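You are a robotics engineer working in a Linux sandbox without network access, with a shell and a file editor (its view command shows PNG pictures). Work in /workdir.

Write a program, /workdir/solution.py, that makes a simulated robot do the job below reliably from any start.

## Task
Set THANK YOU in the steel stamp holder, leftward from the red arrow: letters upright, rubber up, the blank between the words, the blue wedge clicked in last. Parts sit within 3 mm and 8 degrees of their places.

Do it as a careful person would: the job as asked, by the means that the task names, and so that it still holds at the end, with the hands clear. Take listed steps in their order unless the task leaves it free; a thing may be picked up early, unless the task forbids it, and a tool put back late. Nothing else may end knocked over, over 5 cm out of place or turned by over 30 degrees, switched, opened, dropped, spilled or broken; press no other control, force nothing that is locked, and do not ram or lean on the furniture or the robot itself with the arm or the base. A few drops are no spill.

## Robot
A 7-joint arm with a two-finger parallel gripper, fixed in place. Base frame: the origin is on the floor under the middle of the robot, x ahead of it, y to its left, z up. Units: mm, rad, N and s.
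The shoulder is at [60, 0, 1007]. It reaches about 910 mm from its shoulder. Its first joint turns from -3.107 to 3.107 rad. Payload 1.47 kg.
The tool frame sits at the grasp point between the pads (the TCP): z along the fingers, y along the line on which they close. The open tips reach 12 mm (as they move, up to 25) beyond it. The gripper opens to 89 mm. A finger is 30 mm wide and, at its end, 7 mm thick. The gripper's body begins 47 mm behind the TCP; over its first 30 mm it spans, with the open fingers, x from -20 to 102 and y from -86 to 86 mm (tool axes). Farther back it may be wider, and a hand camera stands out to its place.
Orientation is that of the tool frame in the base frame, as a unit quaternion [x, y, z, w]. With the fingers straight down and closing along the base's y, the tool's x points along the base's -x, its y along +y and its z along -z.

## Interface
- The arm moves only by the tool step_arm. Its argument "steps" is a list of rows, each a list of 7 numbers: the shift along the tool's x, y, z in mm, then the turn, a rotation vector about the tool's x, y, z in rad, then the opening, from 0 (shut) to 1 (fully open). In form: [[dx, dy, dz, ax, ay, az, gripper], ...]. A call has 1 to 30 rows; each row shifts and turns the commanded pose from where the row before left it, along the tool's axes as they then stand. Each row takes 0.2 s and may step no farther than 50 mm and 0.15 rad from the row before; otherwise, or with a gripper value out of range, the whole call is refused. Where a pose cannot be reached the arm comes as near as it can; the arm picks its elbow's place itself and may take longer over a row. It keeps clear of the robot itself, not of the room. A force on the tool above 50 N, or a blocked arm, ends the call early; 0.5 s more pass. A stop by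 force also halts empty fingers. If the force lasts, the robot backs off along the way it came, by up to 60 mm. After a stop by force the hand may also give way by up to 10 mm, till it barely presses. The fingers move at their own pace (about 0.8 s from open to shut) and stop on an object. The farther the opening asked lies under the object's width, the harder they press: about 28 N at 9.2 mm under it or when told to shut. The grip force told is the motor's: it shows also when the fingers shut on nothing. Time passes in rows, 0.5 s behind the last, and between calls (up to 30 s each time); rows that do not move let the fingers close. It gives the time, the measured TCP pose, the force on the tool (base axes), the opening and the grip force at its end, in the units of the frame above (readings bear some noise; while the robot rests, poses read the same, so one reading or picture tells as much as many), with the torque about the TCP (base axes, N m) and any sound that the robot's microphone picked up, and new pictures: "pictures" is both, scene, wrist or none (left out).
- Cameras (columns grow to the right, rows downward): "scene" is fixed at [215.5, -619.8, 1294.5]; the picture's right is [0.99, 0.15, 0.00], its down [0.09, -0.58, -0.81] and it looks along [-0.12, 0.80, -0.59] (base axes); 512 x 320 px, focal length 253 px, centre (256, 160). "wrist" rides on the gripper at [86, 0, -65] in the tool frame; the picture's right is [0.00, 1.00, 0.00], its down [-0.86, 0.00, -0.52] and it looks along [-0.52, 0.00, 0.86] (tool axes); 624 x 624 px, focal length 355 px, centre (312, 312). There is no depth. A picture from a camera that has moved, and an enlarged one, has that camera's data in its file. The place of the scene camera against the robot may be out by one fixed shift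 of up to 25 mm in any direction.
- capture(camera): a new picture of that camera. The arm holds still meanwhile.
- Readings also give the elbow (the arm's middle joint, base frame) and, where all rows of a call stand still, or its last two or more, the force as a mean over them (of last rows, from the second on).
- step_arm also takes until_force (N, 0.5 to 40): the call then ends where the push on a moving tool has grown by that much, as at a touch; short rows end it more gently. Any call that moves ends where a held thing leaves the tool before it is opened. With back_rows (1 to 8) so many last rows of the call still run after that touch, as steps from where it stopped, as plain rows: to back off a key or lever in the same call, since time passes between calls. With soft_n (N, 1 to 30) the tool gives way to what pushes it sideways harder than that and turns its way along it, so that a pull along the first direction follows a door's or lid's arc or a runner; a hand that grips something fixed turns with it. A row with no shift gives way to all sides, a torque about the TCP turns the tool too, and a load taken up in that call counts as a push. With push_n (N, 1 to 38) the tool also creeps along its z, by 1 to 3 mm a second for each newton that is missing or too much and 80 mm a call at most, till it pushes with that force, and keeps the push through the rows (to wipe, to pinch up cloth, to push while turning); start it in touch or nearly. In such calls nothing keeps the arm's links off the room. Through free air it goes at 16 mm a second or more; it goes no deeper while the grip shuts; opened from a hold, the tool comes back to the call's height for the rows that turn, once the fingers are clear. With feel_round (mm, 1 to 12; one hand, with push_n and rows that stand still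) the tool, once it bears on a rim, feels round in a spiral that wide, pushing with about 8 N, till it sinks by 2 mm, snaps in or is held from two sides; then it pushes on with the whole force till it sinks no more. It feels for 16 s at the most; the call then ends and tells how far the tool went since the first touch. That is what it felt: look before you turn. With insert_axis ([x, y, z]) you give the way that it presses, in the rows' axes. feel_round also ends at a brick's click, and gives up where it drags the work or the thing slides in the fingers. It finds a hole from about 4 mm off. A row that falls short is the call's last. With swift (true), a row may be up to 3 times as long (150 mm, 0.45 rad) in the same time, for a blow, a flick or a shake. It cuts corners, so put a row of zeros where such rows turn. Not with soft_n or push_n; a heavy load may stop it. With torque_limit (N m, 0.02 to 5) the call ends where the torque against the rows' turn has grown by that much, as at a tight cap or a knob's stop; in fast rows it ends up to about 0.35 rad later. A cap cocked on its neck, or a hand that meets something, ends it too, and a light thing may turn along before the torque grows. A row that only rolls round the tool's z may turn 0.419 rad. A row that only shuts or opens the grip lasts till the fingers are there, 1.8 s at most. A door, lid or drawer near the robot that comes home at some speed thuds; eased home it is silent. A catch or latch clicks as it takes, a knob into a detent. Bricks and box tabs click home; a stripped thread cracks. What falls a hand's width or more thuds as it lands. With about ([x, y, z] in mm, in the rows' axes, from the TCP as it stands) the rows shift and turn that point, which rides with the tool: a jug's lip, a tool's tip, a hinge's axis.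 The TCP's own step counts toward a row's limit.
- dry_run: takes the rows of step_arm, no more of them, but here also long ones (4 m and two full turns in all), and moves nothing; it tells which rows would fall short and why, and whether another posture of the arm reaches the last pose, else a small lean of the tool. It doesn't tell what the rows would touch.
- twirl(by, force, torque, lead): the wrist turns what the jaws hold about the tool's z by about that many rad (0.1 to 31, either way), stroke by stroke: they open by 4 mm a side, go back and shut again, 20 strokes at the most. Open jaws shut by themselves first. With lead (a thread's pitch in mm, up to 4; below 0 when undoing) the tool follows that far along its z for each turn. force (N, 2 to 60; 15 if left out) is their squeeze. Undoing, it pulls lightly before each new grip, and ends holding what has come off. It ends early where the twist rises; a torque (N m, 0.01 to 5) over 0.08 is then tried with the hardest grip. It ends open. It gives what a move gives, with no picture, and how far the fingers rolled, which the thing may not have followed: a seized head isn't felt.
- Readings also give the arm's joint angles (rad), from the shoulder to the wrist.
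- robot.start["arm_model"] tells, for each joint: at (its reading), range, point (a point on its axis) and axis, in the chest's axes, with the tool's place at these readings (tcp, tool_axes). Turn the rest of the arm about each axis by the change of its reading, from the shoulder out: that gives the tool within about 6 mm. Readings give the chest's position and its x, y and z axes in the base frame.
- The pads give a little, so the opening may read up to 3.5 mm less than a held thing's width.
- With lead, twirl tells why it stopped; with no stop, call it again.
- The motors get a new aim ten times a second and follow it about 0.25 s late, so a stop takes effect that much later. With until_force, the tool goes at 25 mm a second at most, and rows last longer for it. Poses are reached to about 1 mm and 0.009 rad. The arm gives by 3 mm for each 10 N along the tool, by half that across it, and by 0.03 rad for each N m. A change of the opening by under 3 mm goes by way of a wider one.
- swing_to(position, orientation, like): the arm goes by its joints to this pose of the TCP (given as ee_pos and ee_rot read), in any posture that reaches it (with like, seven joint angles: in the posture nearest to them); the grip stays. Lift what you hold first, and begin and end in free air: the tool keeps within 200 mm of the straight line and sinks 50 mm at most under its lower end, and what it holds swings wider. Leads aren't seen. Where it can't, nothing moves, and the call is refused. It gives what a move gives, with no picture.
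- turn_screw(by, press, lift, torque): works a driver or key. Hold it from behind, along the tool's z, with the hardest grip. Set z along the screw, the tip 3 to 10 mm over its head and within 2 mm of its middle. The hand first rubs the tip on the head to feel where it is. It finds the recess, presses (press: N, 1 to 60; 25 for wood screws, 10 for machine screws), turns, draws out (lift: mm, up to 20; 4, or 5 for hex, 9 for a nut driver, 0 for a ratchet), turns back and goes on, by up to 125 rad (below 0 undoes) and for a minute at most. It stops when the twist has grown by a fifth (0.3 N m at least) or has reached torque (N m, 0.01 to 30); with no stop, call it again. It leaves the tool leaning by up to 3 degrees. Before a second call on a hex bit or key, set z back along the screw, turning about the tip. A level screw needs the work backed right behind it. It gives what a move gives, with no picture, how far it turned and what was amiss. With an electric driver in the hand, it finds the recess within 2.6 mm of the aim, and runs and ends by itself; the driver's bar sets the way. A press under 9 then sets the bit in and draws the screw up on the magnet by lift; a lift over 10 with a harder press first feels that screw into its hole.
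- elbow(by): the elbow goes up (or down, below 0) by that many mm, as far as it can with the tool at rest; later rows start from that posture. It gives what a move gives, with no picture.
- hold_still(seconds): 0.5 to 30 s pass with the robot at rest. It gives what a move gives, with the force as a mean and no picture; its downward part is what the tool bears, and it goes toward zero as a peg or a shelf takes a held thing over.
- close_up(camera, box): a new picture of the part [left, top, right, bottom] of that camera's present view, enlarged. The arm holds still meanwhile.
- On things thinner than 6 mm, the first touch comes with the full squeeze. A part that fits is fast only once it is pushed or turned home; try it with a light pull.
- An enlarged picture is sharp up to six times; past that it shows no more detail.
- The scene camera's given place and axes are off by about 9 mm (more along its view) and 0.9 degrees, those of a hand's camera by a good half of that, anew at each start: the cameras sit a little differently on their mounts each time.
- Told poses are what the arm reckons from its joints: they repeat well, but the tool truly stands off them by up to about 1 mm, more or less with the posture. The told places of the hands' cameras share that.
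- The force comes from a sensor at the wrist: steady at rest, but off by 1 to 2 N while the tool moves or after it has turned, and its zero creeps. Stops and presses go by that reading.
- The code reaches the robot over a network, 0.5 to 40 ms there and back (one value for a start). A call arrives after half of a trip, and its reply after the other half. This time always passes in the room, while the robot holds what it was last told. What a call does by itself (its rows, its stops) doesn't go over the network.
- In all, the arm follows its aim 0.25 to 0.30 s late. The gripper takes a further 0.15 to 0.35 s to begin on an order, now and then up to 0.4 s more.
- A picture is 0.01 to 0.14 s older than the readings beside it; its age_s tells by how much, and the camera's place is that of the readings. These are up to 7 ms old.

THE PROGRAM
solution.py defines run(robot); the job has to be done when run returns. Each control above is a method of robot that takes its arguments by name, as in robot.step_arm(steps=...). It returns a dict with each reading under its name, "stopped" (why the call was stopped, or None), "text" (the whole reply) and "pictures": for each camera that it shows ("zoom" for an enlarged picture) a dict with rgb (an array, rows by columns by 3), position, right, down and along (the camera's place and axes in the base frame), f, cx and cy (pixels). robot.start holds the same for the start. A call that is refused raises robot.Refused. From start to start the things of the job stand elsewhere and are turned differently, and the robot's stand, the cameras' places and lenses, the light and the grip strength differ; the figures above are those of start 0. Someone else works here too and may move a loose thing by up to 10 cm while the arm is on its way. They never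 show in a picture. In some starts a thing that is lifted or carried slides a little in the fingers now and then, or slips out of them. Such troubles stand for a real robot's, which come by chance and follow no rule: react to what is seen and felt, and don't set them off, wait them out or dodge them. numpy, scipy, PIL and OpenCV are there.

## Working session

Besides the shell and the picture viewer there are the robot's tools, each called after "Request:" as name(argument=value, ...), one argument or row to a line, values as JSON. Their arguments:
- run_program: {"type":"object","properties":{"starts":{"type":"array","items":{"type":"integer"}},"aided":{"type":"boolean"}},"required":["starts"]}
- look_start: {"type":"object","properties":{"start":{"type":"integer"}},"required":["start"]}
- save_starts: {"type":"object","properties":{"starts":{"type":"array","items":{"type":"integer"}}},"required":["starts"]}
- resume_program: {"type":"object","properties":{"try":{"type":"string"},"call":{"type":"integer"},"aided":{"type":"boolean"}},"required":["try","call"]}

Start 0 reads:
time: 0.0
ee_pos: [382.4, -84.8, 1080.4]
ee_rot: [-0.001, 1.0, 0.0, 0.0]
wrist_force: [0.0, 0.0, 0.0]
ft_torque: [0.0, 0.0, 0.0]
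grip_width: 88.9
grip_force: 0.0
joint angles: [-0.623, -0.515, 0.272, 2.176, 0.134, 1.464, 2.742]
elbow: [-13.1, 70.0, 1286.9]
chest position: [0.0, -0.1, 1007.1]
chest axes: [[1.0, 0.0004, 0.0], [-0.0004, 1.0, 0.0], [0.0, 0.0, 1.0]]
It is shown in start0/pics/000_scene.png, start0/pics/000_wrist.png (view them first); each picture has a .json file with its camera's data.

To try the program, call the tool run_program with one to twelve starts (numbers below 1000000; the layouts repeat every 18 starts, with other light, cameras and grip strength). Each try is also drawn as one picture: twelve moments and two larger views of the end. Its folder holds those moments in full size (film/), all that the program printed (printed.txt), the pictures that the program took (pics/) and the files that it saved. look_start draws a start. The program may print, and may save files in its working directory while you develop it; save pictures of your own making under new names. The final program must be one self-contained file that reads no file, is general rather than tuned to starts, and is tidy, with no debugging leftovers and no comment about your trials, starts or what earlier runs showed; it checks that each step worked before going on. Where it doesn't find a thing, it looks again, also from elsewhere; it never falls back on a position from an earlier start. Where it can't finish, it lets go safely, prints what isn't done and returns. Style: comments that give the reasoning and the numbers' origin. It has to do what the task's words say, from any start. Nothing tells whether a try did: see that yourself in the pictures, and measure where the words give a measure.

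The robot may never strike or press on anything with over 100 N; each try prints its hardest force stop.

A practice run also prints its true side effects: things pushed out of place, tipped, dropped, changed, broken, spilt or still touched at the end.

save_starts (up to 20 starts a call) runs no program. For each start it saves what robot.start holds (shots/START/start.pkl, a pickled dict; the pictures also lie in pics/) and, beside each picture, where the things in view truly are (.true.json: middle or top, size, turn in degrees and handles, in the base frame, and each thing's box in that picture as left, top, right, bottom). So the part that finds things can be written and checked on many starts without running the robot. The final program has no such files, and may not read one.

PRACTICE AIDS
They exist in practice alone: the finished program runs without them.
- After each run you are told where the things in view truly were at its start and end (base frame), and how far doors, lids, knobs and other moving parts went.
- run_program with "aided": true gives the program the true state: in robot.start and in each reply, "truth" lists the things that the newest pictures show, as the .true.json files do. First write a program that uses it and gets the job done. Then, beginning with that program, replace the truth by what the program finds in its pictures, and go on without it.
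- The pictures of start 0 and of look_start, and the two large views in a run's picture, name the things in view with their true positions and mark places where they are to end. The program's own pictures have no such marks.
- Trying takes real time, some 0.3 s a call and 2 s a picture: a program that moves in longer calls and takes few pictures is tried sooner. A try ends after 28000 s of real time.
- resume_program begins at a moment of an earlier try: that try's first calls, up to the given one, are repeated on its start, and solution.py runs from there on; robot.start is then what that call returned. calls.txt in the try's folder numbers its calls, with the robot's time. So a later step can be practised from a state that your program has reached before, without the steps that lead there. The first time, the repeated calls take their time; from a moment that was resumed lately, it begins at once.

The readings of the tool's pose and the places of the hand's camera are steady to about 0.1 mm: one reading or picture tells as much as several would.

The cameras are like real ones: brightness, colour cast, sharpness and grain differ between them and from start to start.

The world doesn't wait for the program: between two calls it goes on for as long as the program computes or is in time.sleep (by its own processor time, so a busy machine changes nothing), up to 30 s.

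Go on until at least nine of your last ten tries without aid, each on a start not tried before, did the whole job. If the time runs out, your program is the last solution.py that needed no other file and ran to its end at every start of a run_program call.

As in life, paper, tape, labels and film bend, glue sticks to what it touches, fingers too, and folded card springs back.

```bash
cd /workdir; ls -laR . | head -50; cat start0/pics/*.json; nproc; free -g; python3 -c "import cv2, scipy, numpy; print(cv2.__version__, scipy.__version__, numpy.__version__)"
```

```text
.:
total 16
drwxr-xr-x  4 agent agent 4096 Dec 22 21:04 .
drwxr-xr-x 22 root  root  4096 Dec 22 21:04 ..
drwxr-xr-x  2 agent agent 4096 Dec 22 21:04 pics
drwxr-xr-x  3 agent agent 4096 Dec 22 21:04 start0

./pics:
total 8
drwxr-xr-x 2 agent agent 4096 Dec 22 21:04 .
drwxr-xr-x 4 agent agent 4096 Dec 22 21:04 ..

./start0:
total 12
drwxr-xr-x 3 agent agent 4096 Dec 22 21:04 .
drwxr-xr-x 4 agent agent 4096 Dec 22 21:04 ..
drwxr-xr-x 2 agent agent 4096 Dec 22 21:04 pics

./start0/pics:
total 836
drwxr-xr-x 2 agent agent   4096 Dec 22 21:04 .
drwxr-xr-x 3 agent agent   4096 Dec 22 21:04 ..
-rw-r--r-- 1 agent agent    195 Jan  1  1970 000_scene.json
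-rw-r--r-- 1 agent agent 269046 Jan  1  1970 000_scene.png
-rw-r--r-- 1 agent agent    194 Jan  1  1970 000_wrist.json
-rw-r--r-- 1 agent agent 569334 Jan  1  1970 000_wrist.png
{"position": [215.5, -619.8, 1294.5], "right": [0.989, 0.1476, 0.0], "down": [0.0869, -0.5824, -0.8082], "along": [-0.1193, 0.7994, -0.5888], "f": 253.3, "cx": 256.0, "cy": 160.0, "age_s": 0.017}{"position": [296.5, -85.3, 1144.7], "right": [0.0002, 1.0, -0.0009], "down": [0.8563, 0.0002, 0.5164], "along": [0.5164, -0.0009, -0.8563], "f": 355.2, "cx": 312.0, "cy": 312.0, "age_s": 0.024}2
               total        used        free      shared  buff/cache   available
Mem:               3           0           3           0           0           3
Swap:              0           0           0
4.12.0 1.16.1 2.3.5
```

View /workdir/start0/pics/000_scene.png

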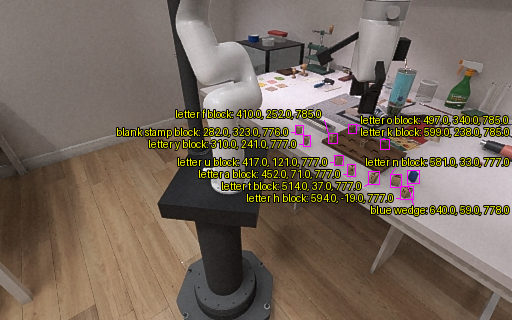

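View /workdir/start0/pics/000_wrist.png

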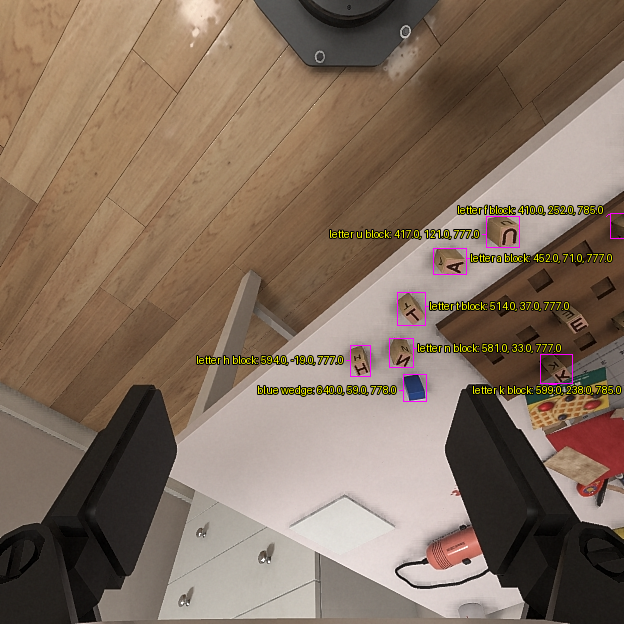

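Request:
save_starts(
  starts=[0,1,2,3,4,5,6,7,8,9,10,11,12,13,14,15,16,17],
)

```text
shots/0: start.pkl, pics/000_scene.true.json, pics/000_wrist.true.json
shots/1: start.pkl, pics/000_scene.true.json, pics/000_wrist.true.json
shots/2: start.pkl, pics/000_scene.true.json, pics/000_wrist.true.json
shots/3: start.pkl, pics/000_scene.true.json, pics/000_wrist.true.json
shots/4: start.pkl, pics/000_scene.true.json, pics/000_wrist.true.json
shots/5: start.pkl, pics/000_scene.true.json, pics/000_wrist.true.json
shots/6: start.pkl, pics/000_scene.true.json, pics/000_wrist.true.json
shots/7: start.pkl, pics/000_scene.true.json, pics/000_wrist.true.json
shots/8: start.pkl, pics/000_scene.true.json, pics/000_wrist.true.json
shots/9: start.pkl, pics/000_scene.true.json, pics/000_wrist.true.json
shots/10: start.pkl, pics/000_scene.true.json, pics/000_wrist.true.json
shots/11: start.pkl, pics/000_scene.true.json, pics/000_wrist.true.json
shots/12: start.pkl, pics/000_scene.true.json, pics/000_wrist.true.json
shots/13: start.pkl, pics/000_scene.true.json, pics/000_wrist.true.json
shots/14: start.pkl, pics/000_scene.true.json, pics/000_wrist.true.json
shots/15: start.pkl, pics/000_scene.true.json, pics/000_wrist.true.json
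shots/16: start.pkl, pics/000_scene.true.json, pics/000_wrist.true.json
shots/17: start.pkl, pics/000_scene.true.json, pics/000_wrist.true.json
```

Request:
look_start(
  start=1,
)

```text
time: 0.0
ee_pos: [371.7, 117.6, 1054.9]
ee_rot: [0.0, 1.0, 0.0, 0.0]
wrist_force: [0.0, 0.0, 0.0]
ft_torque: [0.0, 0.0, 0.0]
grip_width: 88.8
grip_force: 0.0
joint angles: [1.271, -0.679, -0.658, 2.236, -0.396, 1.482, -2.375]
elbow: [46.2, -155.1, 1260.8]
chest position: [-0.1, 0.2, 1006.9]
chest axes: [[1.0, 0.0004, 0.0], [-0.0004, 1.0, 0.0], [0.0, 0.0, 1.0]]
pictures: runs/002_start1/pics/000_scene.png, runs/002_start1/pics/000_wrist.png
```

```bash
cd /workdir; ls -R shots/0; cat shots/0/pics/000_scene.true.json; echo; cat shots/0/pics/000_wrist.true.json; python3 -c "
import pickle
d=pickle.load(open('shots/0/start.pkl','rb'))
for k,v in d.items():
    if k!='pictures': print(k,v)
print(d['pictures']['wrist'].keys())
"
```

```text
shots/0:
pics
start.pkl

shots/0/pics:
000_scene.json
000_scene.png
000_scene.true.json
000_wrist.json
000_wrist.png
000_wrist.true.json
{"time_s": 0.0, "things": [{"name": "letter t block", "centre": [514.0, 37.0, 777.0], "size": [18.0, 22.0, 34.0], "yaw": 134.0, "tilt": 0, "foot_top_z": [760.0, 794.0], "box": [368, 171, 379, 184]}, {"name": "letter h block", "centre": [594.0, -19.0, 777.0], "size": [18.0, 22.0, 34.0], "yaw": -66.0, "tilt": 0, "foot_top_z": [760.0, 794.0], "box": [400, 186, 413, 199]}, {"name": "letter a block", "centre": [452.0, 71.0, 777.0], "size": [18.0, 22.0, 34.0], "yaw": 176.0, "tilt": 0, "foot_top_z": [760.0, 794.0], "box": [347, 164, 355, 176]}, {"name": "letter n block", "centre": [581.0, 33.0, 777.0], "size": [18.0, 22.0, 34.0], "yaw": 76.0, "tilt": 0, "foot_top_z": [760.0, 794.0], "box": [390, 174, 401, 187]}, {"name":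 "letter k block", "centre": [599.0, 238.0, 785.0], "size": [18.0, 22.0, 34.0], "yaw": -45.0, "tilt": 0, "foot_top_z": [768.0, 802.0], "box": [380, 139, 389, 149]}, {"name": "blank stamp block", "centre": [282.0, 323.0, 776.0], "size": [18.0, 22.0, 32.0], "yaw": 116.0, "tilt": 0, "foot_top_z": [760.0, 792.0], "box": [295, 125, 303, 134]}, {"name": "letter y block", "centre": [310.0, 241.0, 777.0], "size": [18.0, 22.0, 34.0], "yaw": 154.0, "tilt": 0, "foot_top_z": [760.0, 794.0], "box": [303, 135, 310, 146]}, {"name": "letter o block", "centre": [497.0, 340.0, 785.0], "size": [18.0, 22.0, 34.0], "yaw": -45.0, "tilt": 0, "foot_top_z": [768.0, 802.0], "box": [348, 124, 356, 133]}, {"name": "letter u block", "centre": [417.0, 121.0, 777.0], "size": [18.0, 22.0, 34.0], "yaw": -79.0, "tilt": 0, "foot_top_z": [760.0, 794.0], "box": [334, 155, 343, 165]}, {"name": "blue wedge", "centre": [640.0, 59.0, 778.0], "size": [14.0, 22.0, 36.0], "yaw": -167.0, "tilt": 0, "foot_top_z": [760.0, 796.0], "box": [407, 170, 419, 183]}, {"name": "letter f block", "centre": [410.0, 252.0, 785.0], "size": [18.0, 22.0, 34.0], "yaw": -45.0, "tilt": 0, "foot_top_z": [768.0, 802.0], "box": [328, 133, 337, 143]}]}
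{"time_s": 0.0, "things": [{"name": "letter t block", "centre": [514.0, 37.0, 777.0], "size": [18.0, 22.0, 34.0], "yaw": 134.0, "tilt": 0, "foot_top_z": [760.0, 794.0], "box": [397, 292, 425, 325]}, {"name": "letter h block", "centre": [594.0, -19.0, 777.0], "size": [18.0, 22.0, 34.0], "yaw": -66.0, "tilt": 0, "foot_top_z": [760.0, 794.0], "box": [350, 345, 370, 376]}, {"name": "letter a block", "centre": [452.0, 71.0, 777.0], "size": [18.0, 22.0, 34.0], "yaw": 176.0, "tilt": 0, "foot_top_z": [760.0, 794.0], "box": [433, 248, 466, 274]}, {"name": "letter n block", "centre": [581.0, 33.0, 777.0], "size": [18.0, 22.0, 34.0], "yaw": 76.0, "tilt": 0, "foot_top_z": [760.0, 794.0], "box": [389, 338, 413, 367]}, {"name": "letter k block", "centre": [599.0, 238.0, 785.0], "size": [18.0, 22.0, 34.0], "yaw": -45.0, "tilt": 0, "foot_top_z": [768.0, 802.0], "box": [540, 354, 572, 383]}, {"name": "blank stamp block", "centre": [282.0, 323.0, 776.0], "size": [18.0, 22.0, 32.0], "yaw": 116.0, "tilt": 0, "foot_top_z": [760.0, 792.0]}, {"name": "letter y block", "centre": [310.0, 241.0, 777.0], "size": [18.0, 22.0, 34.0], "yaw": 154.0, "tilt": 0, "foot_top_z": [760.0, 794.0]}, {"name": "letter o block", "centre": [497.0, 340.0, 785.0], "size": [18.0, 22.0, 34.0], "yaw": -45.0, "tilt": 0, "foot_top_z": [768.0, 802.0]}, {"name": "letter u block", "centre": [417.0, 121.0, 777.0], "size": [18.0, 22.0, 34.0], "yaw": -79.0, "tilt": 0, "foot_top_z": [760.0, 794.0], "box": [486, 216, 519, 247]}, {"name": "blue wedge", "centre": [640.0, 59.0, 778.0], "size": [14.0, 22.0, 36.0], "yaw": -167.0, "tilt": 0, "foot_top_z": [760.0, 796.0], "box": [403, 374, 426, 401]}, {"name": "letter f block", "centre": [410.0, 252.0, 785.0], "size": [18.0, 22.0, 34.0], "yaw": -45.0, "tilt": 0, "foot_top_z": [768.0, 802.0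], "box": [610, 213, 624, 238]}]}stopped None
text time: 0.0
ee_pos: [382.4, -84.8, 1080.4]
ee_rot: [-0.001, 1.0, 0.0, 0.0]
wrist_force: [0.0, 0.0, 0.0]
ft_torque: [0.0, 0.0, 0.0]
grip_width: 88.9
grip_force: 0.0
joint angles: [-0.623, -0.515, 0.272, 2.176, 0.134, 1.464, 2.742]
elbow: [-13.1, 70.0, 1286.9]
chest position: [0.0, -0.1, 1007.1]
chest axes: [[1.0, 0.0004, 0.0], [-0.0004, 1.0, 0.0], [0.0, 0.0, 1.0]]
time 0.0
ee_pos [382.4, -84.8, 1080.4]
ee_rot [-0.001, 1.0, 0.0, 0.0]
wrist_force [0.0, 0.0, 0.0]
ft_torque [0.0, 0.0, 0.0]
grip_width 88.9
grip_force 0.0
joint angles [-0.623, -0.515, 0.272, 2.176, 0.134, 1.464, 2.742]
elbow [-13.1, 70.0, 1286.9]
chest position [0.0, -0.1, 1007.1]
chest axes [[1.0, 0.0004, 0.0], [-0.0004, 1.0, 0.0], [0.0, 0.0, 1.0]]
arm_model {'at': [-0.62256, -0.51505, 0.27297, 2.17625, 0.13352, 1.46485, 2.74261], 'range': [[-3.05433, 3.05433], [-2.02458, 2.05949], [-3.05433, 3.05433], [-0.05236, 3.15905], [-3.05433, 3.05433], [-1.65806, 3.10669], [-3.05433, 3.05433]], 'point': [[60.0, 0.0, 0.0], [60.0, 0.0, 0.0], [-57.3, 84.2, 255.0], [-13.3, 70.0, 279.9], [312.2, -55.5, 320.2], [312.2, -55.5, 320.2], [382.3, -85.0, 223.2]], 'axis': [[0.0, 0.0, 1.0], [0.5831, 0.8124, 0.0], [-0.4002, 0.2872, 0.8703], [0.3709, 0.9191, -0.1328], [0.9168, -0.3852, -0.1053], [0.3873, 0.922, -0.0004], [0.0002, -0.0006, -1.0]], 'slides': [False, False, False, False, False, False, False], 'tcp': [382.3, -85.1, 73.4], 'tool_axes': [[-1.0, -0.0013, -0.0002], [-0.0013, 1.0, -0.0006], [0.0002, -0.0006, -1.0]]}
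dict_keys(['position', 'right', 'down', 'along', 'f', 'cx', 'cy', 'age_s', 'rgb'])
```

View /workdir/runs/002_start1/pics/000_scene.png

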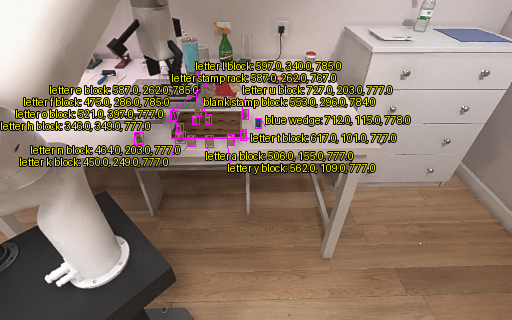

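View /workdir/runs/002_start1/pics/000_wrist.png

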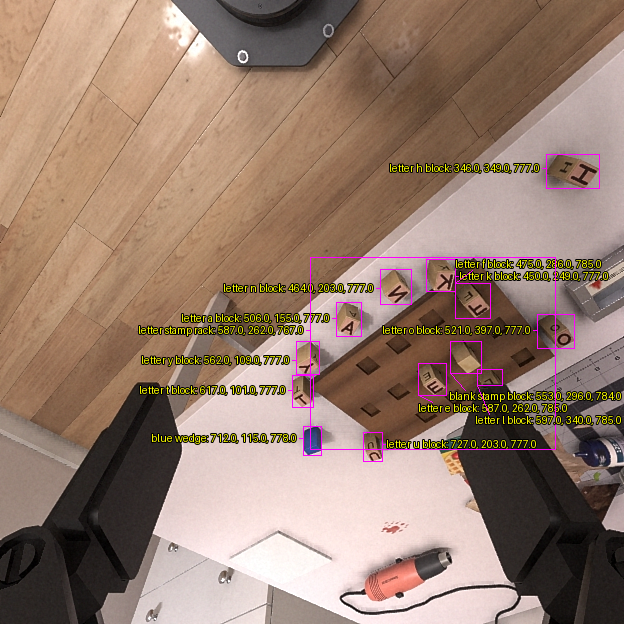

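```bash
cd /workdir; mkdir -p dev; cat > dev/mont.py <<'E'
import pickle, json, numpy as np
from PIL import Image
W=[];S=[]
for s in range(18):
    d=pickle.load(open(f'shots/{s}/start.pkl','rb'))
    W.append(d['pictures']['wrist']['rgb']);S.append(d['pictures']['scene']['rgb'])
    print(s,d['ee_pos'],d['ee_rot'],d['chest position'],d['pictures']['scene']['position'],d['pictures']['scene']['f'],d['pictures']['wrist']['f'],W[-1].shape,S[-1].shape, d['joint angles'])
    th={}
    for c in('scene','wrist'):
        for t in json.load(open(f'shots/{s}/pics/000_{c}.true.json'))['things']: th[t['name']]=t
    for n,t in th.items(): print('    ',n,t.get('centre'),t['size'],t['yaw'],t['tilt'],[k for k in t if k not in('name','centre','size','yaw','tilt','foot_top_z','box')])
for k in range(2):
    Image.fromarray(np.vstack([np.hstack(W[9*k+3*i:9*k+3*i+3]) for i in range(3)])).save(f'dev/w{k}.png')
Image.fromarray(np.vstack([np.hstack(S[3*i:3*i+3]) for i in range(6)])).save('dev/s.png')
E
python3 dev/mont.py
```

```text
0 [382.4, -84.8, 1080.4] [-0.001, 1.0, 0.0, 0.0] [0.0, -0.1, 1007.1] [ 215.5 -619.8 1294.5] 253.3 355.2 (624, 624, 3) (320, 512, 3) [-0.623, -0.515, 0.272, 2.176, 0.134, 1.464, 2.742]
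     letter t block [514.0, 37.0, 777.0] [18.0, 22.0, 34.0] 134.0 0 []
     letter h block [594.0, -19.0, 777.0] [18.0, 22.0, 34.0] -66.0 0 []
     letter a block [452.0, 71.0, 777.0] [18.0, 22.0, 34.0] 176.0 0 []
     letter n block [581.0, 33.0, 777.0] [18.0, 22.0, 34.0] 76.0 0 []
     letter k block [599.0, 238.0, 785.0] [18.0, 22.0, 34.0] -45.0 0 []
     blank stamp block [282.0, 323.0, 776.0] [18.0, 22.0, 32.0] 116.0 0 []
     letter y block [310.0, 241.0, 777.0] [18.0, 22.0, 34.0] 154.0 0 []
     letter o block [497.0, 340.0, 785.0] [18.0, 22.0, 34.0] -45.0 0 []
     letter u block [417.0, 121.0, 777.0] [18.0, 22.0, 34.0] -79.0 0 []
     blue wedge [640.0, 59.0, 778.0] [14.0, 22.0, 36.0] -167.0 0 []
     letter f block [410.0, 252.0, 785.0] [18.0, 22.0, 34.0] -45.0 0 []
1 [371.7, 117.6, 1054.9] [0.0, 1.0, 0.0, 0.0] [-0.1, 0.2, 1006.9] [  71.2 -479.4 1293.3] 263.1 355.2 (624, 624, 3) (320, 512, 3) [1.271, -0.679, -0.658, 2.236, -0.396, 1.482, -2.375]
     letter t block [617.0, 101.0, 777.0] [18.0, 22.0, 34.0] 126.0 0 []
     letter h block [346.0, 349.0, 777.0] [18.0, 22.0, 34.0] -21.0 0 []
     letter a block [506.0, 155.0, 777.0] [18.0, 22.0, 34.0] 67.0 0 []
     letter n block [464.0, 203.0, 777.0] [18.0, 22.0, 34.0] -132.0 0 []
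     letter k block [450.0, 249.0, 777.0] [18.0, 22.0, 34.0] 90.0 0 []
     blank stamp block [553.0, 296.0, 784.0] [18.0, 22.0, 32.0] -45.0 0 []
     letter y block [562.0, 109.0, 777.0] [18.0, 22.0, 34.0] -144.0 0 []
     letter o block [521.0, 397.0, 777.0] [18.0, 22.0, 34.0] -50.0 0 []
     letter u block [727.0, 203.0, 777.0] [18.0, 22.0, 34.0] -65.0 0 []
     blue wedge [712.0, 115.0, 778.0] [14.0, 22.0, 36.0] -151.0 0 []
     letter f block [475.0, 286.0, 785.0] [18.0, 22.0, 34.0] -45.0 0 []
     letter e block [587.0, 262.0, 785.0] [18.0, 22.0, 34.0] -45.0 0 []
     letter stamp rack [587.0, 262.0, 767.0] [250.0, 175.0, 14.0] -45.0 0 []
     letter l block [597.0, 340.0, 785.0] [18.0, 22.0, 34.0] -45.0 0 []
2 [469.1, 254.6, 1083.1] [-0.001, 1.0, 0.0, 0.0] [0.1, 0.1, 1007.1] [  60.8 -466.9 1462.1] 266.2 355.2 (624, 624, 3) (320, 512, 3) [0.504, 0.014, 0.052, 1.693, -0.002, 1.436, -2.587]
     letter t block [757.0, 35.0, 777.0] [18.0, 22.0, 34.0] 81.0 0 []
     letter h block [367.0, 192.0, 777.0] [18.0, 22.0, 34.0] 141.0 0 []
     letter a block [518.0, 37.0, 777.0] [18.0, 22.0, 34.0] -126.0 0 []
     letter n block [461.0, 211.0, 777.0] [18.0, 22.0, 34.0] -91.0 0 []
     letter k block [536.0, 1.0, 777.0] [18.0, 22.0, 34.0] -49.0 0 []
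     blank stamp block [553.0, 154.0, 784.0] [18.0, 22.0, 32.0] -45.0 0 []
     letter y block [588.0, -43.0, 777.0] [18.0, 22.0, 34.0] 151.0 0 []
     letter o block [315.0, 266.0, 777.0] [18.0, 22.0, 34.0] 42.0 0 []
     letter u block [684.0, -62.0, 777.0] [18.0, 22.0, 34.0] -109.0 0 []
     blue wedge [655.0, 52.0, 786.0] [14.0, 22.0, 36.0] -45.0 0 []
     letter f block [475.0, 144.0, 785.0] [18.0, 22.0, 34.0] -45.0 0 []
     letter l block [597.0, 198.0, 785.0] [18.0, 22.0, 34.0] -45.0 0 []
     steel stamp holder [417.0, 346.0, 769.0] [202.0, 58.0, 18.0] -45.0 0 []
     letter e block [587.0, 120.0, 785.0] [18.0, 22.0, 34.0] -45.0 0 []
     letter stamp rack [587.0, 120.0, 767.0] [250.0, 175.0, 14.0] -45.0 0 []Traceback (most recent call last):
  File "/workdir/dev/mont.py", line 11, in <module>
    for n,t in th.items(): print('    ',n,t.get('centre'),t['size'],t['yaw'],t['tilt'],[k for k in t if k not in('name','centre','size','yaw','tilt','foot_top_z','box')])
                                                          ~^^^^^^^^
KeyError: 'size'
```

```bash
cd /workdir; sed -i "s/t\['size'\],t\['yaw'\],t\['tilt'\],\[k for k in t if/t.get('size'),t.get('yaw'),t.get('tilt'),[(k,t[k]) for k in t if/" dev/mont.py; python3 dev/mont.py | tail -n +40
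```

```text
     letter l block [597.0, 198.0, 785.0] [18.0, 22.0, 34.0] -45.0 0 []
     steel stamp holder [417.0, 346.0, 769.0] [202.0, 58.0, 18.0] -45.0 0 []
     letter e block [587.0, 120.0, 785.0] [18.0, 22.0, 34.0] -45.0 0 []
     letter stamp rack [587.0, 120.0, 767.0] [250.0, 175.0, 14.0] -45.0 0 []
     inner tile bottom flap [597.0, 467.0, 763.0] None None None [('handles', [[593.0, 464.0, 764.0]]), ('moves', 'turns'), ('axis', [-0.7, 0.71, 0.0]), ('pivot', [601.0, 471.0, 763.0]), ('now', 12.1), ('shut_open', [180.0, 0.0])]
3 [399.3, 354.7, 1086.1] [-0.001, 1.0, 0.0, 0.0] [-0.1, -0.0, 1006.8] [  52.3 -613.8 1306. ] 228.5 355.2 (624, 624, 3) (320, 512, 3) [0.784, 0.044, 0.026, 1.648, -0.002, 1.45, -2.335]
     letter t block [651.0, -6.0, 777.0] [18.0, 22.0, 34.0] 112.0 0 []
     letter h block [526.0, 76.0, 769.0] [18.0, 22.0, 34.0] 143.0 90 []
     letter a block [550.0, 53.0, 777.0] [18.0, 22.0, 34.0] 107.0 0 []
     letter n block [480.0, 128.0, 777.0] [18.0, 22.0, 34.0] -112.0 0 []
     letter k block [763.0, 43.0, 777.0] [18.0, 22.0, 34.0] 112.0 0 []
     blank stamp block [806.0, 81.0, 776.0] [18.0, 22.0, 32.0] 10.0 0 []
     letter y block [469.0, 278.0, 777.0] [18.0, 22.0, 34.0] -87.0 0 []
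     letter o block [829.0, 38.0, 777.0] [18.0, 22.0, 34.0] -74.0 0 []
     letter u block [401.0, 319.0, 777.0] [18.0, 22.0, 34.0] -98.0 0 []
     blue wedge [690.0, 88.0, 786.0] [14.0, 22.0, 36.0] -45.0 0 []
     steel stamp holder [453.0, 382.0, 769.0] [202.0, 58.0, 18.0] -45.0 0 []
     letter f block [511.0, 180.0, 785.0] [18.0, 22.0, 34.0] -45.0 0 []
     letter l block [632.0, 233.0, 785.0] [18.0, 22.0, 34.0] -45.0 0 []
     letter e block [622.0, 156.0, 785.0] [18.0, 22.0, 34.0] -45.0 0 []
     inner tile bottom flap [632.0, 503.0, 763.0] None None None [('handles', [[628.0, 499.0, 764.0]]), ('moves', 'turns'), ('axis', [-0.7, 0.71, 0.0]), ('pivot', [636.0, 507.0, 763.0]), ('now', 12.1), ('shut_open', [180.0, 0.0])]
     letter stamp rack [622.0, 156.0, 767.0] [250.0, 175.0, 14.0] -45.0 0 []
4 [414.0, 232.4, 1042.8] [-0.001, 1.0, 0.002, 0.001] [-0.2, 0.1, 1006.8] [ 411.9  476.1 1290.1] 208.5 355.2 (624, 624, 3) (320, 512, 3) [0.784, -0.195, -0.185, 2.028, -0.035, 1.304, -2.532]
     letter t block [844.0, 11.0, 777.0] [18.0, 22.0, 34.0] -36.0 0 []
     letter h block [737.0, 129.0, 785.0] [18.0, 22.0, 34.0] -45.0 0 []
     letter a block [748.0, -117.0, 777.0] [18.0, 22.0, 34.0] -148.0 0 []
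     letter n block [675.0, -44.0, 777.0] [18.0, 22.0, 34.0] 127.0 0 []
     letter k block [554.0, 44.0, 777.0] [18.0, 22.0, 34.0] 38.0 0 []
     blank stamp block [794.0, -75.0, 776.0] [18.0, 22.0, 32.0] 91.0 0 []
     letter y block [637.0, -21.0, 777.0] [18.0, 22.0, 34.0] 165.0 0 []
     letter o block [540.0, 201.0, 777.0] [18.0, 22.0, 34.0] 170.0 0 []
     letter u block [727.0, 51.0, 785.0] [18.0, 22.0, 34.0] -45.0 0 []
     blue wedge [761.0, 17.0, 786.0] [14.0, 22.0, 36.0] -45.0 0 []
     steel stamp holder [523.0, 311.0, 769.0] [202.0, 58.0, 18.0] -45.0 0 []
     letter f block [581.0, 109.0, 785.0] [18.0, 22.0, 34.0] -45.0 0 []
     letter l block [703.0, 163.0, 785.0] [18.0, 22.0, 34.0] -45.0 0 []
     letter e block [693.0, 85.0, 785.0] [18.0, 22.0, 34.0] -45.0 0 []
     letter stamp rack [693.0, 85.0, 767.0] [250.0, 175.0, 14.0] -45.0 0 []
     inner tile bottom flap [702.0, 432.0, 763.0] None None None [('handles', [[699.0, 429.0, 764.0]]), ('moves', 'turns'), ('axis', [-0.7, 0.71, 0.0]), ('pivot', [707.0, 436.0, 763.0]), ('now', 12.1), ('shut_open', [180.0, 0.0])]
5 [456.3, 277.8, 1032.5] [0.001, 1.0, 0.0, 0.001] [0.0, -0.1, 1007.0] [ 228.6 -465.3 1304.7] 257.2 355.2 (624, 624, 3) (320, 512, 3) [0.565, 0.016, 0.047, 1.834, -0.002, 1.29, -2.529]
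     letter t block [522.0, 86.0, 777.0] [18.0, 22.0, 34.0] 4.0 0 []
     letter h block [674.0, 223.0, 785.0] [18.0, 22.0, 34.0] -46.0 0 []
     letter a block [725.0, -6.0, 777.0] [18.0, 22.0, 34.0] -118.0 0 []
     letter n block [603.0, 22.0, 777.0] [18.0, 22.0, 34.0] 109.0 0 []
     letter k block [744.0, 58.0, 777.0] [18.0, 22.0, 34.0] 35.0 0 []
     blank stamp block [364.0, 257.0, 776.0] [18.0, 22.0, 32.0] 54.0 0 []
     letter y block [552.0, 171.0, 785.0] [18.0, 22.0, 34.0] -46.0 0 []
     letter o block [425.0, 249.0, 777.0] [18.0, 22.0, 34.0] -63.0 0 []
     letter u block [460.0, 150.0, 777.0] [18.0, 22.0, 34.0] 79.0 0 []
     blue wedge [696.0, 111.0, 786.0] [14.0, 22.0, 36.0] -46.0 0 []
     letter f block [518.0, 206.0, 785.0] [18.0, 22.0, 34.0] -46.0 0 []
     steel stamp holder [453.0, 382.0, 769.0] [202.0, 58.0, 18.0] -45.0 0 []
     letter l block [641.0, 257.0, 785.0] [18.0, 22.0, 34.0] -46.0 0 []
     letter e block [630.0, 180.0, 785.0] [18.0, 22.0, 34.0] -46.0 0 []
     letter stamp rack [630.0, 180.0, 767.0] [250.0, 175.0, 14.0] -46.0 0 []
     inner tile bottom flap [632.0, 503.0, 763.0] None None None [('handles', [[628.0, 499.0, 764.0]]), ('moves', 'turns'), ('axis', [-0.7, 0.71, 0.0]), ('pivot', [636.0, 507.0, 763.0]), ('now', 12.1), ('shut_open', [180.0, 0.0])]
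6 [457.6, 71.5, 1011.0] [0.001, 1.0, 0.0, 0.0] [0.1, 0.1, 1006.9] [  48.9  630.4 1444.5] 192.0 355.2 (624, 624, 3) (320, 512, 3) [0.927, -0.321, -0.665, 2.166, -0.208, 1.237, -2.782]
     letter t block [468.0, 251.0, 777.0] [18.0, 22.0, 34.0] -119.0 0 []
     letter h block [472.0, 197.0, 777.0] [18.0, 22.0, 34.0] -57.0 0 []
     letter a block [498.0, 300.0, 777.0] [18.0, 22.0, 34.0] -165.0 0 []
     letter n block [803.0, 93.0, 777.0] [18.0, 22.0, 34.0] -38.0 0 []
     letter k block [776.0, 58.0, 777.0] [18.0, 22.0, 34.0] -132.0 0 []
     blank stamp block [581.0, 85.0, 776.0] [18.0, 22.0, 32.0] 48.0 0 []
     letter y block [658.0, 13.0, 777.0] [18.0, 22.0, 34.0] 36.0 0 []
     letter o block [407.0, 331.0, 777.0] [18.0, 22.0, 34.0] 150.0 0 []
     letter u block [693.0, -16.0, 777.0] [18.0, 22.0, 34.0] 12.0 0 []
     blue wedge [816.0, 128.0, 767.0] [14.0, 22.0, 36.0] 35.0 90 []
     letter f block [546.0, 215.0, 785.0] [18.0, 22.0, 34.0] -45.0 0 []
     letter e block [658.0, 191.0, 785.0] [18.0, 22.0, 34.0] -45.0 0 []
     letter stamp rack [658.0, 191.0, 767.0] [250.0, 175.0, 14.0] -45.0 0 []
     letter l block [667.0, 269.0, 785.0] [18.0, 22.0, 34.0] -45.0 0 []
     steel stamp holder [488.0, 417.0, 769.0] [202.0, 58.0, 18.0] -45.0 0 []
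7 [215.0, 294.9, 1044.9] [-0.001, 1.0, -0.001, 0.0] [-0.0, 0.0, 1006.9] [ 381.4 -479.2 1451.2] 191.5 355.2 (624, 624, 3) (320, 512, 3) [1.101, -0.497, -0.01, 2.285, -0.005, 1.356, -2.051]
     letter t block [432.0, 239.0, 777.0] [18.0, 22.0, 34.0] -157.0 0 []
     letter h block [528.0, 281.0, 769.0] [18.0, 22.0, 34.0] 129.0 90 []
     letter a block [471.0, 69.0, 777.0] [18.0, 22.0, 34.0] 23.0 0 []
     letter n block [543.0, 77.0, 785.0] [18.0, 22.0, 34.0] -45.0 0 []
     letter k block [590.0, -55.0, 777.0] [18.0, 22.0, 34.0] 92.0 0 []
     blank stamp block [504.0, 37.0, 776.0] [18.0, 22.0, 32.0] -42.0 0 []
     letter y block [650.0, -69.0, 777.0] [18.0, 22.0, 34.0] 129.0 0 []
     letter o block [535.0, -10.0, 777.0] [18.0, 22.0, 34.0] -29.0 0 []
     letter u block [735.0, 42.0, 777.0] [18.0, 22.0, 34.0] -159.0 0 []
     blue wedge [720.0, -40.0, 778.0] [14.0, 22.0, 36.0] 79.0 0 []
     steel stamp holder [417.0, 347.0, 769.0] [202.0, 58.0, 18.0] -45.0 0 []
     letter f block [475.0, 144.0, 785.0] [18.0, 22.0, 34.0] -45.0 0 []
8 [343.8, 310.0, 1105.9] [0.0, 1.0, 0.0, 0.001] [0.1, -0.1, 1007.0] [ 230.3  617.7 1300.1] 238.5 355.2 (624, 624, 3) (320, 512, 3) [0.787, -0.19, 0.038, 1.847, 0.007, 1.484, -2.32]
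     letter t block [528.0, 222.0, 769.0] [18.0, 22.0, 34.0] 140.0 90 []
     letter h block [447.0, 236.0, 777.0] [18.0, 22.0, 34.0] 99.0 0 []
     letter a block [601.0, 3.0, 777.0] [18.0, 22.0, 34.0] 98.0 0 []
     letter n block [750.0, -19.0, 777.0] [18.0, 22.0, 34.0] 140.0 0 []
     letter k block [499.0, 182.0, 777.0] [18.0, 22.0, 34.0] 119.0 0 []
     blank stamp block [753.0, -89.0, 776.0] [18.0, 22.0, 32.0] -59.0 0 []
     letter y block [733.0, 128.0, 786.0] [18.0, 22.0, 34.0] 45.0 0 []
     letter o block [633.0, 232.0, 785.0] [18.0, 22.0, 34.0] -45.0 0 []
     letter u block [541.0, 32.0, 777.0] [18.0, 22.0, 34.0] 99.0 0 []
     blue wedge [842.0, 45.0, 778.0] [14.0, 22.0, 36.0] 103.0 0 []
     steel stamp holder [488.0, 347.0, 769.0] [202.0, 58.0, 18.0] -45.0 0 []
     letter f block [546.0, 144.0, 785.0] [18.0, 22.0, 34.0] -45.0 0 []
9 [380.4, -63.5, 1096.4] [-0.002, 1.0, -0.002, 0.0] [-0.0, -0.0, 1007.3] [  47.8 -467.5 1297.7] 190.7 355.2 (624, 624, 3) (320, 512, 3) [-1.765, -1.114, 0.784, 2.063, 0.742, 1.927, 2.101]
     letter t block [440.0, 234.0, 777.0] [18.0, 22.0, 34.0] -57.0 0 []
     letter h block [525.0, 146.0, 777.0] [18.0, 22.0, 34.0] 67.0 0 []
     letter a block [564.0, 110.0, 777.0] [18.0, 22.0, 34.0] 93.0 0 []
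     letter n block [656.0, 24.0, 777.0] [18.0, 22.0, 34.0] -45.0 0 []
     letter k block [772.0, 177.0, 777.0] [18.0, 22.0, 34.0] 70.0 0 []
     blank stamp block [588.0, 260.0, 784.0] [18.0, 22.0, 32.0] -45.0 0 []
     letter y block [428.0, 380.0, 777.0] [18.0, 22.0, 34.0] 49.0 0 []
     letter o block [437.0, 321.0, 777.0] [18.0, 22.0, 34.0] -39.0 0 []
     letter u block [378.0, 299.0, 777.0] [18.0, 22.0, 34.0] 87.0 0 []
     blue wedge [761.0, 110.0, 778.0] [14.0, 22.0, 36.0] -134.0 0 []
10 [477.6, 28.2, 1050.4] [0.0, 1.0, 0.0, -0.002] [-0.1, -0.0, 1006.9] [ 216.9 -612.5 1313.2] 203.9 355.2 (624, 624, 3) (320, 512, 3) [1.522, -0.651, -1.101, 1.979, -0.571, 1.51, -2.581]
     letter t block [371.0, 333.0, 777.0] [18.0, 22.0, 34.0] 22.0 0 []
     letter h block [541.0, 63.0, 777.0] [18.0, 22.0, 34.0] -149.0 0 []
     letter a block [413.0, 238.0, 777.0] [18.0, 22.0, 34.0] 36.0 0 []
     letter n block [616.0, 18.0, 777.0] [18.0, 22.0, 34.0] 43.0 0 []
     letter k block [512.0, 100.0, 777.0] [18.0, 22.0, 34.0] -149.0 0 []
     blank stamp block [745.0, 47.0, 776.0] [18.0, 22.0, 32.0] -124.0 0 []
     letter y block [450.0, 152.0, 777.0] [18.0, 22.0, 34.0] 13.0 0 []
     letter o block [563.0, 303.0, 785.0] [18.0, 22.0, 34.0] -45.0 0 []
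     letter u block [621.0, 157.0, 785.0] [18.0, 22.0, 34.0] -45.0 0 []
     blue wedge [714.0, 102.0, 778.0] [14.0, 22.0, 36.0] -20.0 0 []
     letter f block [475.0, 215.0, 785.0] [18.0, 22.0, 34.0] -45.0 0 []
     letter e block [587.0, 191.0, 785.0] [18.0, 22.0, 34.0] -45.0 0 []
     letter stamp rack [587.0, 191.0, 767.0] [250.0, 175.0, 14.0] -45.0 0 []
     letter l block [597.0, 269.0, 785.0] [18.0, 22.0, 34.0] -45.0 0 []
11 [451.1, 37.9, 1019.8] [-0.001, 1.0, 0.0, 0.0] [-0.0, -0.1, 1007.0] [  70.8  475.7 1456.6] 247.9 355.2 (624, 624, 3) (320, 512, 3) [1.477, -0.752, -1.04, 2.14, -0.634, 1.47, -2.485]
     letter t block [649.0, -56.0, 777.0] [18.0, 22.0, 34.0] 19.0 0 []
     letter h block [710.0, 151.0, 785.0] [18.0, 22.0, 34.0] -45.0 0 []
     letter a block [498.0, 183.0, 777.0] [18.0, 22.0, 34.0] -62.0 0 []
     letter n block [776.0, -24.0, 777.0] [18.0, 22.0, 34.0] -37.0 0 []
     letter k block [476.0, 132.0, 777.0] [18.0, 22.0, 34.0] -51.0 0 []
     blank stamp block [628.0, 290.0, 776.0] [18.0, 22.0, 32.0] -131.0 0 []
     letter y block [599.0, 8.0, 777.0] [18.0, 22.0, 34.0] -31.0 0 []
     letter o block [417.0, 243.0, 777.0] [18.0, 22.0, 34.0] 57.0 0 []
     letter u block [551.0, 54.0, 777.0] [18.0, 22.0, 34.0] -9.0 0 []
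     blue wedge [470.0, 224.0, 778.0] [14.0, 22.0, 36.0] -21.0 0 []
     letter f block [555.0, 130.0, 785.0] [18.0, 22.0, 34.0] -45.0 0 []
     letter e block [666.0, 107.0, 785.0] [18.0, 22.0, 34.0] -45.0 0 []
     letter stamp rack [666.0, 107.0, 767.0] [250.0, 175.0, 14.0] -45.0 0 []
     letter l block [676.0, 184.0, 785.0] [18.0, 22.0, 34.0] -45.0 0 []
     steel stamp holder [488.0, 347.0, 769.0] [202.0, 58.0, 18.0] -45.0 0 []
12 [443.4, 167.9, 1047.3] [-0.001, 1.0, 0.0, 0.001] [0.1, 0.2, 1007.0] [ 244.1  628.  1297.8] 205.6 355.2 (624, 624, 3) (320, 512, 3) [1.651, -0.464, -1.016, 2.012, -0.398, 1.4, -2.386]
     letter t block [542.0, 7.0, 785.0] [18.0, 22.0, 34.0] -45.0 0 []
     letter h block [397.0, 77.0, 777.0] [18.0, 22.0, 34.0] -149.0 0 []
     letter a block [484.0, 231.0, 777.0] [18.0, 22.0, 34.0] -36.0 0 []
     letter n block [706.0, -20.0, 777.0] [18.0, 22.0, 34.0] 18.0 0 []
     letter k block [629.0, 95.0, 785.0] [18.0, 22.0, 34.0] -45.0 0 []
     blank stamp block [334.0, 189.0, 776.0] [18.0, 22.0, 32.0] -67.0 0 []
     letter y block [564.0, -100.0, 777.0] [18.0, 22.0, 34.0] -141.0 0 []
     letter o block [282.0, 178.0, 777.0] [18.0, 22.0, 34.0] -123.0 0 []
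     letter u block [465.0, 1.0, 777.0] [18.0, 22.0, 34.0] -178.0 0 []
     blue wedge [621.0, -63.0, 778.0] [14.0, 22.0, 36.0] 6.0 0 []
     letter f block [440.0, 109.0, 785.0] [18.0, 22.0, 34.0] -45.0 0 []
     letter l block [561.0, 163.0, 785.0] [18.0, 22.0, 34.0] -45.0 0 []
     letter e block [552.0, 85.0, 785.0] [18.0, 22.0, 34.0] -45.0 0 []
     letter stamp rack [552.0, 85.0, 767.0] [250.0, 175.0, 14.0] -45.0 0 []
     steel stamp holder [382.0, 311.0, 769.0] [202.0, 58.0, 18.0] -45.0 0 []
     paper triangle [662.0, 332.0, 762.0] None None None [('corners', [[664.0, 346.0, 762.0], [664.0, 346.0, 762.0], [654.0, 329.0, 762.0], [669.0, 320.0, 762.0]]), ('top_z', 762.0), ('own_corners', [[654.0, 329.0, 762.0], [669.0, 320.0, 762.0], [669.0, 320.0, 762.0], [664.0, 346.0, 762.0]]), ('lies_open', 1.0)]
13 [74.7, 356.5, 1067.8] [-0.001, 1.0, 0.001, 0.0] [-0.0, 0.1, 1007.0] [ 392.6 -614.7 1465.7] 251.1 355.2 (624, 624, 3) (320, 512, 3) [1.522, -0.414, 0.005, 2.155, 0.002, 1.4, -1.616]
     letter t block [535.0, 232.0, 777.0] [18.0, 22.0, 34.0] 67.0 0 []
     letter h block [217.0, 410.0, 777.0] [18.0, 22.0, 34.0] -133.0 0 []
     letter a block [201.0, 525.0, 777.0] [18.0, 22.0, 34.0] 68.0 0 []
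     letter n block [435.0, 170.0, 777.0] [18.0, 22.0, 34.0] -69.0 0 []
     letter k block [493.0, 186.0, 777.0] [18.0, 22.0, 34.0] 151.0 0 []
     blank stamp block [350.0, 251.0, 776.0] [18.0, 22.0, 32.0] 10.0 0 []
     letter y block [318.0, 301.0, 769.0] [18.0, 22.0, 34.0] 27.0 90 []
     letter o block [391.0, 211.0, 777.0] [18.0, 22.0, 34.0] -132.0 0 []
     letter u block [581.0, 251.0, 777.0] [18.0, 22.0, 34.0] -126.0 0 []
     blue wedge [478.0, 300.0, 786.0] [14.0, 22.0, 36.0] -45.0 0 []
     letter f block [298.0, 392.0, 785.0] [18.0, 22.0, 34.0] -45.0 0 []
     steel stamp holder [240.0, 594.0, 769.0] [202.0, 58.0, 18.0] -45.0 0 []
     letter e block [410.0, 368.0, 785.0] [18.0, 22.0, 34.0] -45.0 0 []
14 [144.9, 471.2, 999.2] [-0.001, 1.0, 0.0, 0.0] [0.1, 0.2, 1007.0] [ 409.6 -615.4 1305. ] 208.5 355.2 (624, 624, 3) (320, 512, 3) [1.381, 0.01, 0.012, 1.936, 0.0, 1.196, -1.751]
     letter t block [246.0, 334.0, 777.0] [18.0, 22.0, 34.0] -170.0 0 []
     letter h block [700.0, 121.0, 777.0] [18.0, 22.0, 34.0] 128.0 0 []
     letter a block [476.0, 354.0, 777.0] [18.0, 22.0, 34.0] 108.0 0 []
     letter n block [382.0, 174.0, 777.0] [18.0, 22.0, 34.0] 21.0 0 []
     letter k block [594.0, 201.0, 785.0] [18.0, 22.0, 34.0] -45.0 0 []
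     blank stamp block [600.0, 18.0, 776.0] [18.0, 22.0, 32.0] -54.0 0 []
     letter y block [332.0, 245.0, 777.0] [18.0, 22.0, 34.0] -100.0 0 []
     letter o block [490.0, 35.0, 777.0] [18.0, 22.0, 34.0] 107.0 0 []
     letter u block [550.0, 157.0, 785.0] [18.0, 22.0, 34.0] -45.0 0 []
     blue wedge [635.0, 95.0, 778.0] [14.0, 22.0, 36.0] -52.0 0 []
     steel stamp holder [346.0, 417.0, 769.0] [202.0, 58.0, 18.0] -45.0 0 []
     letter f block [404.0, 215.0, 785.0] [18.0, 22.0, 34.0] -45.0 0 []
     finished card bread slice [127.0, 827.0, 761.0] [58.0, 60.0, 2.0] -39.0 0 []
     outer tile bottom flap [466.0, 657.0, 763.0] None None None [('handles', [[463.0, 654.0, 764.0]]), ('moves', 'turns'), ('axis', [-0.63, 0.78, 0.0]), ('pivot', [471.0, 661.0, 763.0]), ('now', 10.1), ('shut_open', [180.0, 0.0])]
15 [414.2, 52.8, 1070.6] [0.0, 1.0, 0.001, 0.001] [-0.1, 0.1, 1007.0] [ 391.5  486.  1442.8] 243.3 355.2 (624, 624, 3) (320, 512, 3) [1.429, -0.796, -0.86, 2.103, -0.572, 1.614, -2.424]
     letter t block [465.0, 143.0, 777.0] [18.0, 22.0, 34.0] -162.0 0 []
     letter h block [693.0, 96.0, 777.0] [18.0, 22.0, 34.0] 0.0 0 []
     letter a block [508.0, 393.0, 777.0] [18.0, 22.0, 34.0] 147.0 0 []
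     letter n block [598.0, 61.0, 777.0] [18.0, 22.0, 34.0] -68.0 0 []
     letter k block [711.0, 137.0, 777.0] [18.0, 22.0, 34.0] -131.0 0 []
     blank stamp block [528.0, 76.0, 776.0] [18.0, 22.0, 32.0] -64.0 0 []
     letter y block [358.0, 303.0, 777.0] [18.0, 22.0, 34.0] 83.0 0 []
     letter o block [527.0, 338.0, 785.0] [18.0, 22.0, 34.0] -45.0 0 []
     letter u block [505.0, 115.0, 777.0] [18.0, 22.0, 34.0] -9.0 0 []
     blue wedge [389.0, 332.0, 778.0] [14.0, 22.0, 36.0] 140.0 0 []
     letter f block [440.0, 250.0, 785.0] [18.0, 22.0, 34.0] -45.0 0 []
     letter e block [551.0, 226.0, 785.0] [18.0, 22.0, 34.0] -45.0 0 []
     letter stamp rack [551.0, 226.0, 767.0] [250.0, 175.0, 14.0] -45.0 0 []
     letter l block [561.0, 304.0, 785.0] [18.0, 22.0, 34.0] -45.0 0 []
16 [438.7, 304.2, 1047.2] [0.0, 1.0, 0.0, 0.0] [-0.1, 0.1, 1007.1] [ 410.9 -622.1 1453.7] 244.1 355.2 (624, 624, 3) (320, 512, 3) [0.637, 0.021, 0.04, 1.785, -0.002, 1.335, -2.464]
     letter t block [720.0, -3.0, 777.0] [18.0, 22.0, 34.0] 120.0 0 []
     letter h block [666.0, 199.0, 785.0] [18.0, 22.0, 34.0] -45.0 0 []
     letter a block [430.0, 200.0, 777.0] [18.0, 22.0, 34.0] -26.0 0 []
     letter n block [475.0, 110.0, 777.0] [18.0, 22.0, 34.0] -177.0 0 []
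     letter k block [656.0, 121.0, 786.0] [18.0, 22.0, 34.0] -135.0 0 []
     blank stamp block [533.0, 75.0, 776.0] [18.0, 22.0, 32.0] 100.0 0 []
     letter y block [410.0, 291.0, 777.0] [18.0, 22.0, 34.0] 54.0 0 []
     letter o block [645.0, -29.0, 777.0] [18.0, 22.0, 34.0] 143.0 0 []
     letter u block [554.0, 300.0, 777.0] [18.0, 22.0, 34.0] -168.0 0 []
     blue wedge [782.0, 31.0, 778.0] [14.0, 22.0, 36.0] 4.0 0 []
     steel stamp holder [453.0, 382.0, 769.0] [202.0, 58.0, 18.0] -45.0 0 []
     letter f block [511.0, 180.0, 785.0] [18.0, 22.0, 34.0] -45.0 0 []
     letter l block [632.0, 233.0, 785.0] [18.0, 22.0, 34.0] -45.0 0 []
     letter e block [622.0, 156.0, 785.0] [18.0, 22.0, 34.0] -45.0 0 []
     letter stamp rack [622.0, 156.0, 767.0] [250.0, 175.0, 14.0] -45.0 0 []
     inner tile bottom flap [632.0, 503.0, 763.0] None None None [('handles', [[628.0, 499.0, 764.0]]), ('moves', 'turns'), ('axis', [-0.7, 0.71, 0.0]), ('pivot', [636.0, 507.0, 763.0]), ('now', 12.1), ('shut_open', [180.0, 0.0])]
17 [391.1, 21.6, 1101.3] [0.0, 1.0, 0.001, 0.001] [-0.0, -0.0, 1007.2] [ 216.8  472.8 1450.7] 220.5 355.2 (624, 624, 3) (320, 512, 3) [1.491, -0.969, -0.792, 2.056, -0.649, 1.819, -2.358]
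     letter t block [350.0, 97.0, 777.0] [18.0, 22.0, 34.0] 180.0 0 []
     letter h block [741.0, 12.0, 777.0] [18.0, 22.0, 34.0] -53.0 0 []
     letter a block [681.0, 28.0, 777.0] [18.0, 22.0, 34.0] 136.0 0 []
     letter n block [472.0, 76.0, 785.0] [18.0, 22.0, 34.0] -45.0 0 []
     letter k block [616.0, -17.0, 777.0] [18.0, 22.0, 34.0] -38.0 0 []
     blank stamp block [482.0, 154.0, 784.0] [18.0, 22.0, 32.0] -45.0 0 []
     letter y block [345.0, 260.0, 777.0] [18.0, 22.0, 34.0] -60.0 0 []
     letter o block [492.0, 232.0, 785.0] [18.0, 22.0, 34.0] -45.0 0 []
     letter u block [485.0, -21.0, 777.0] [18.0, 22.0, 34.0] -177.0 0 []
     blue wedge [584.0, 52.0, 786.0] [14.0, 22.0, 36.0] -45.0 0 []
     letter f block [404.0, 144.0, 785.0] [18.0, 22.0, 34.0] -45.0 0 []
     letter e block [516.0, 120.0, 785.0] [18.0, 22.0, 34.0] -45.0 0 []
     letter stamp rack [516.0, 120.0, 767.0] [250.0, 175.0, 14.0] -45.0 0 []
     letter l block [526.0, 198.0, 785.0] [18.0, 22.0, 34.0] -45.0 0 []
```

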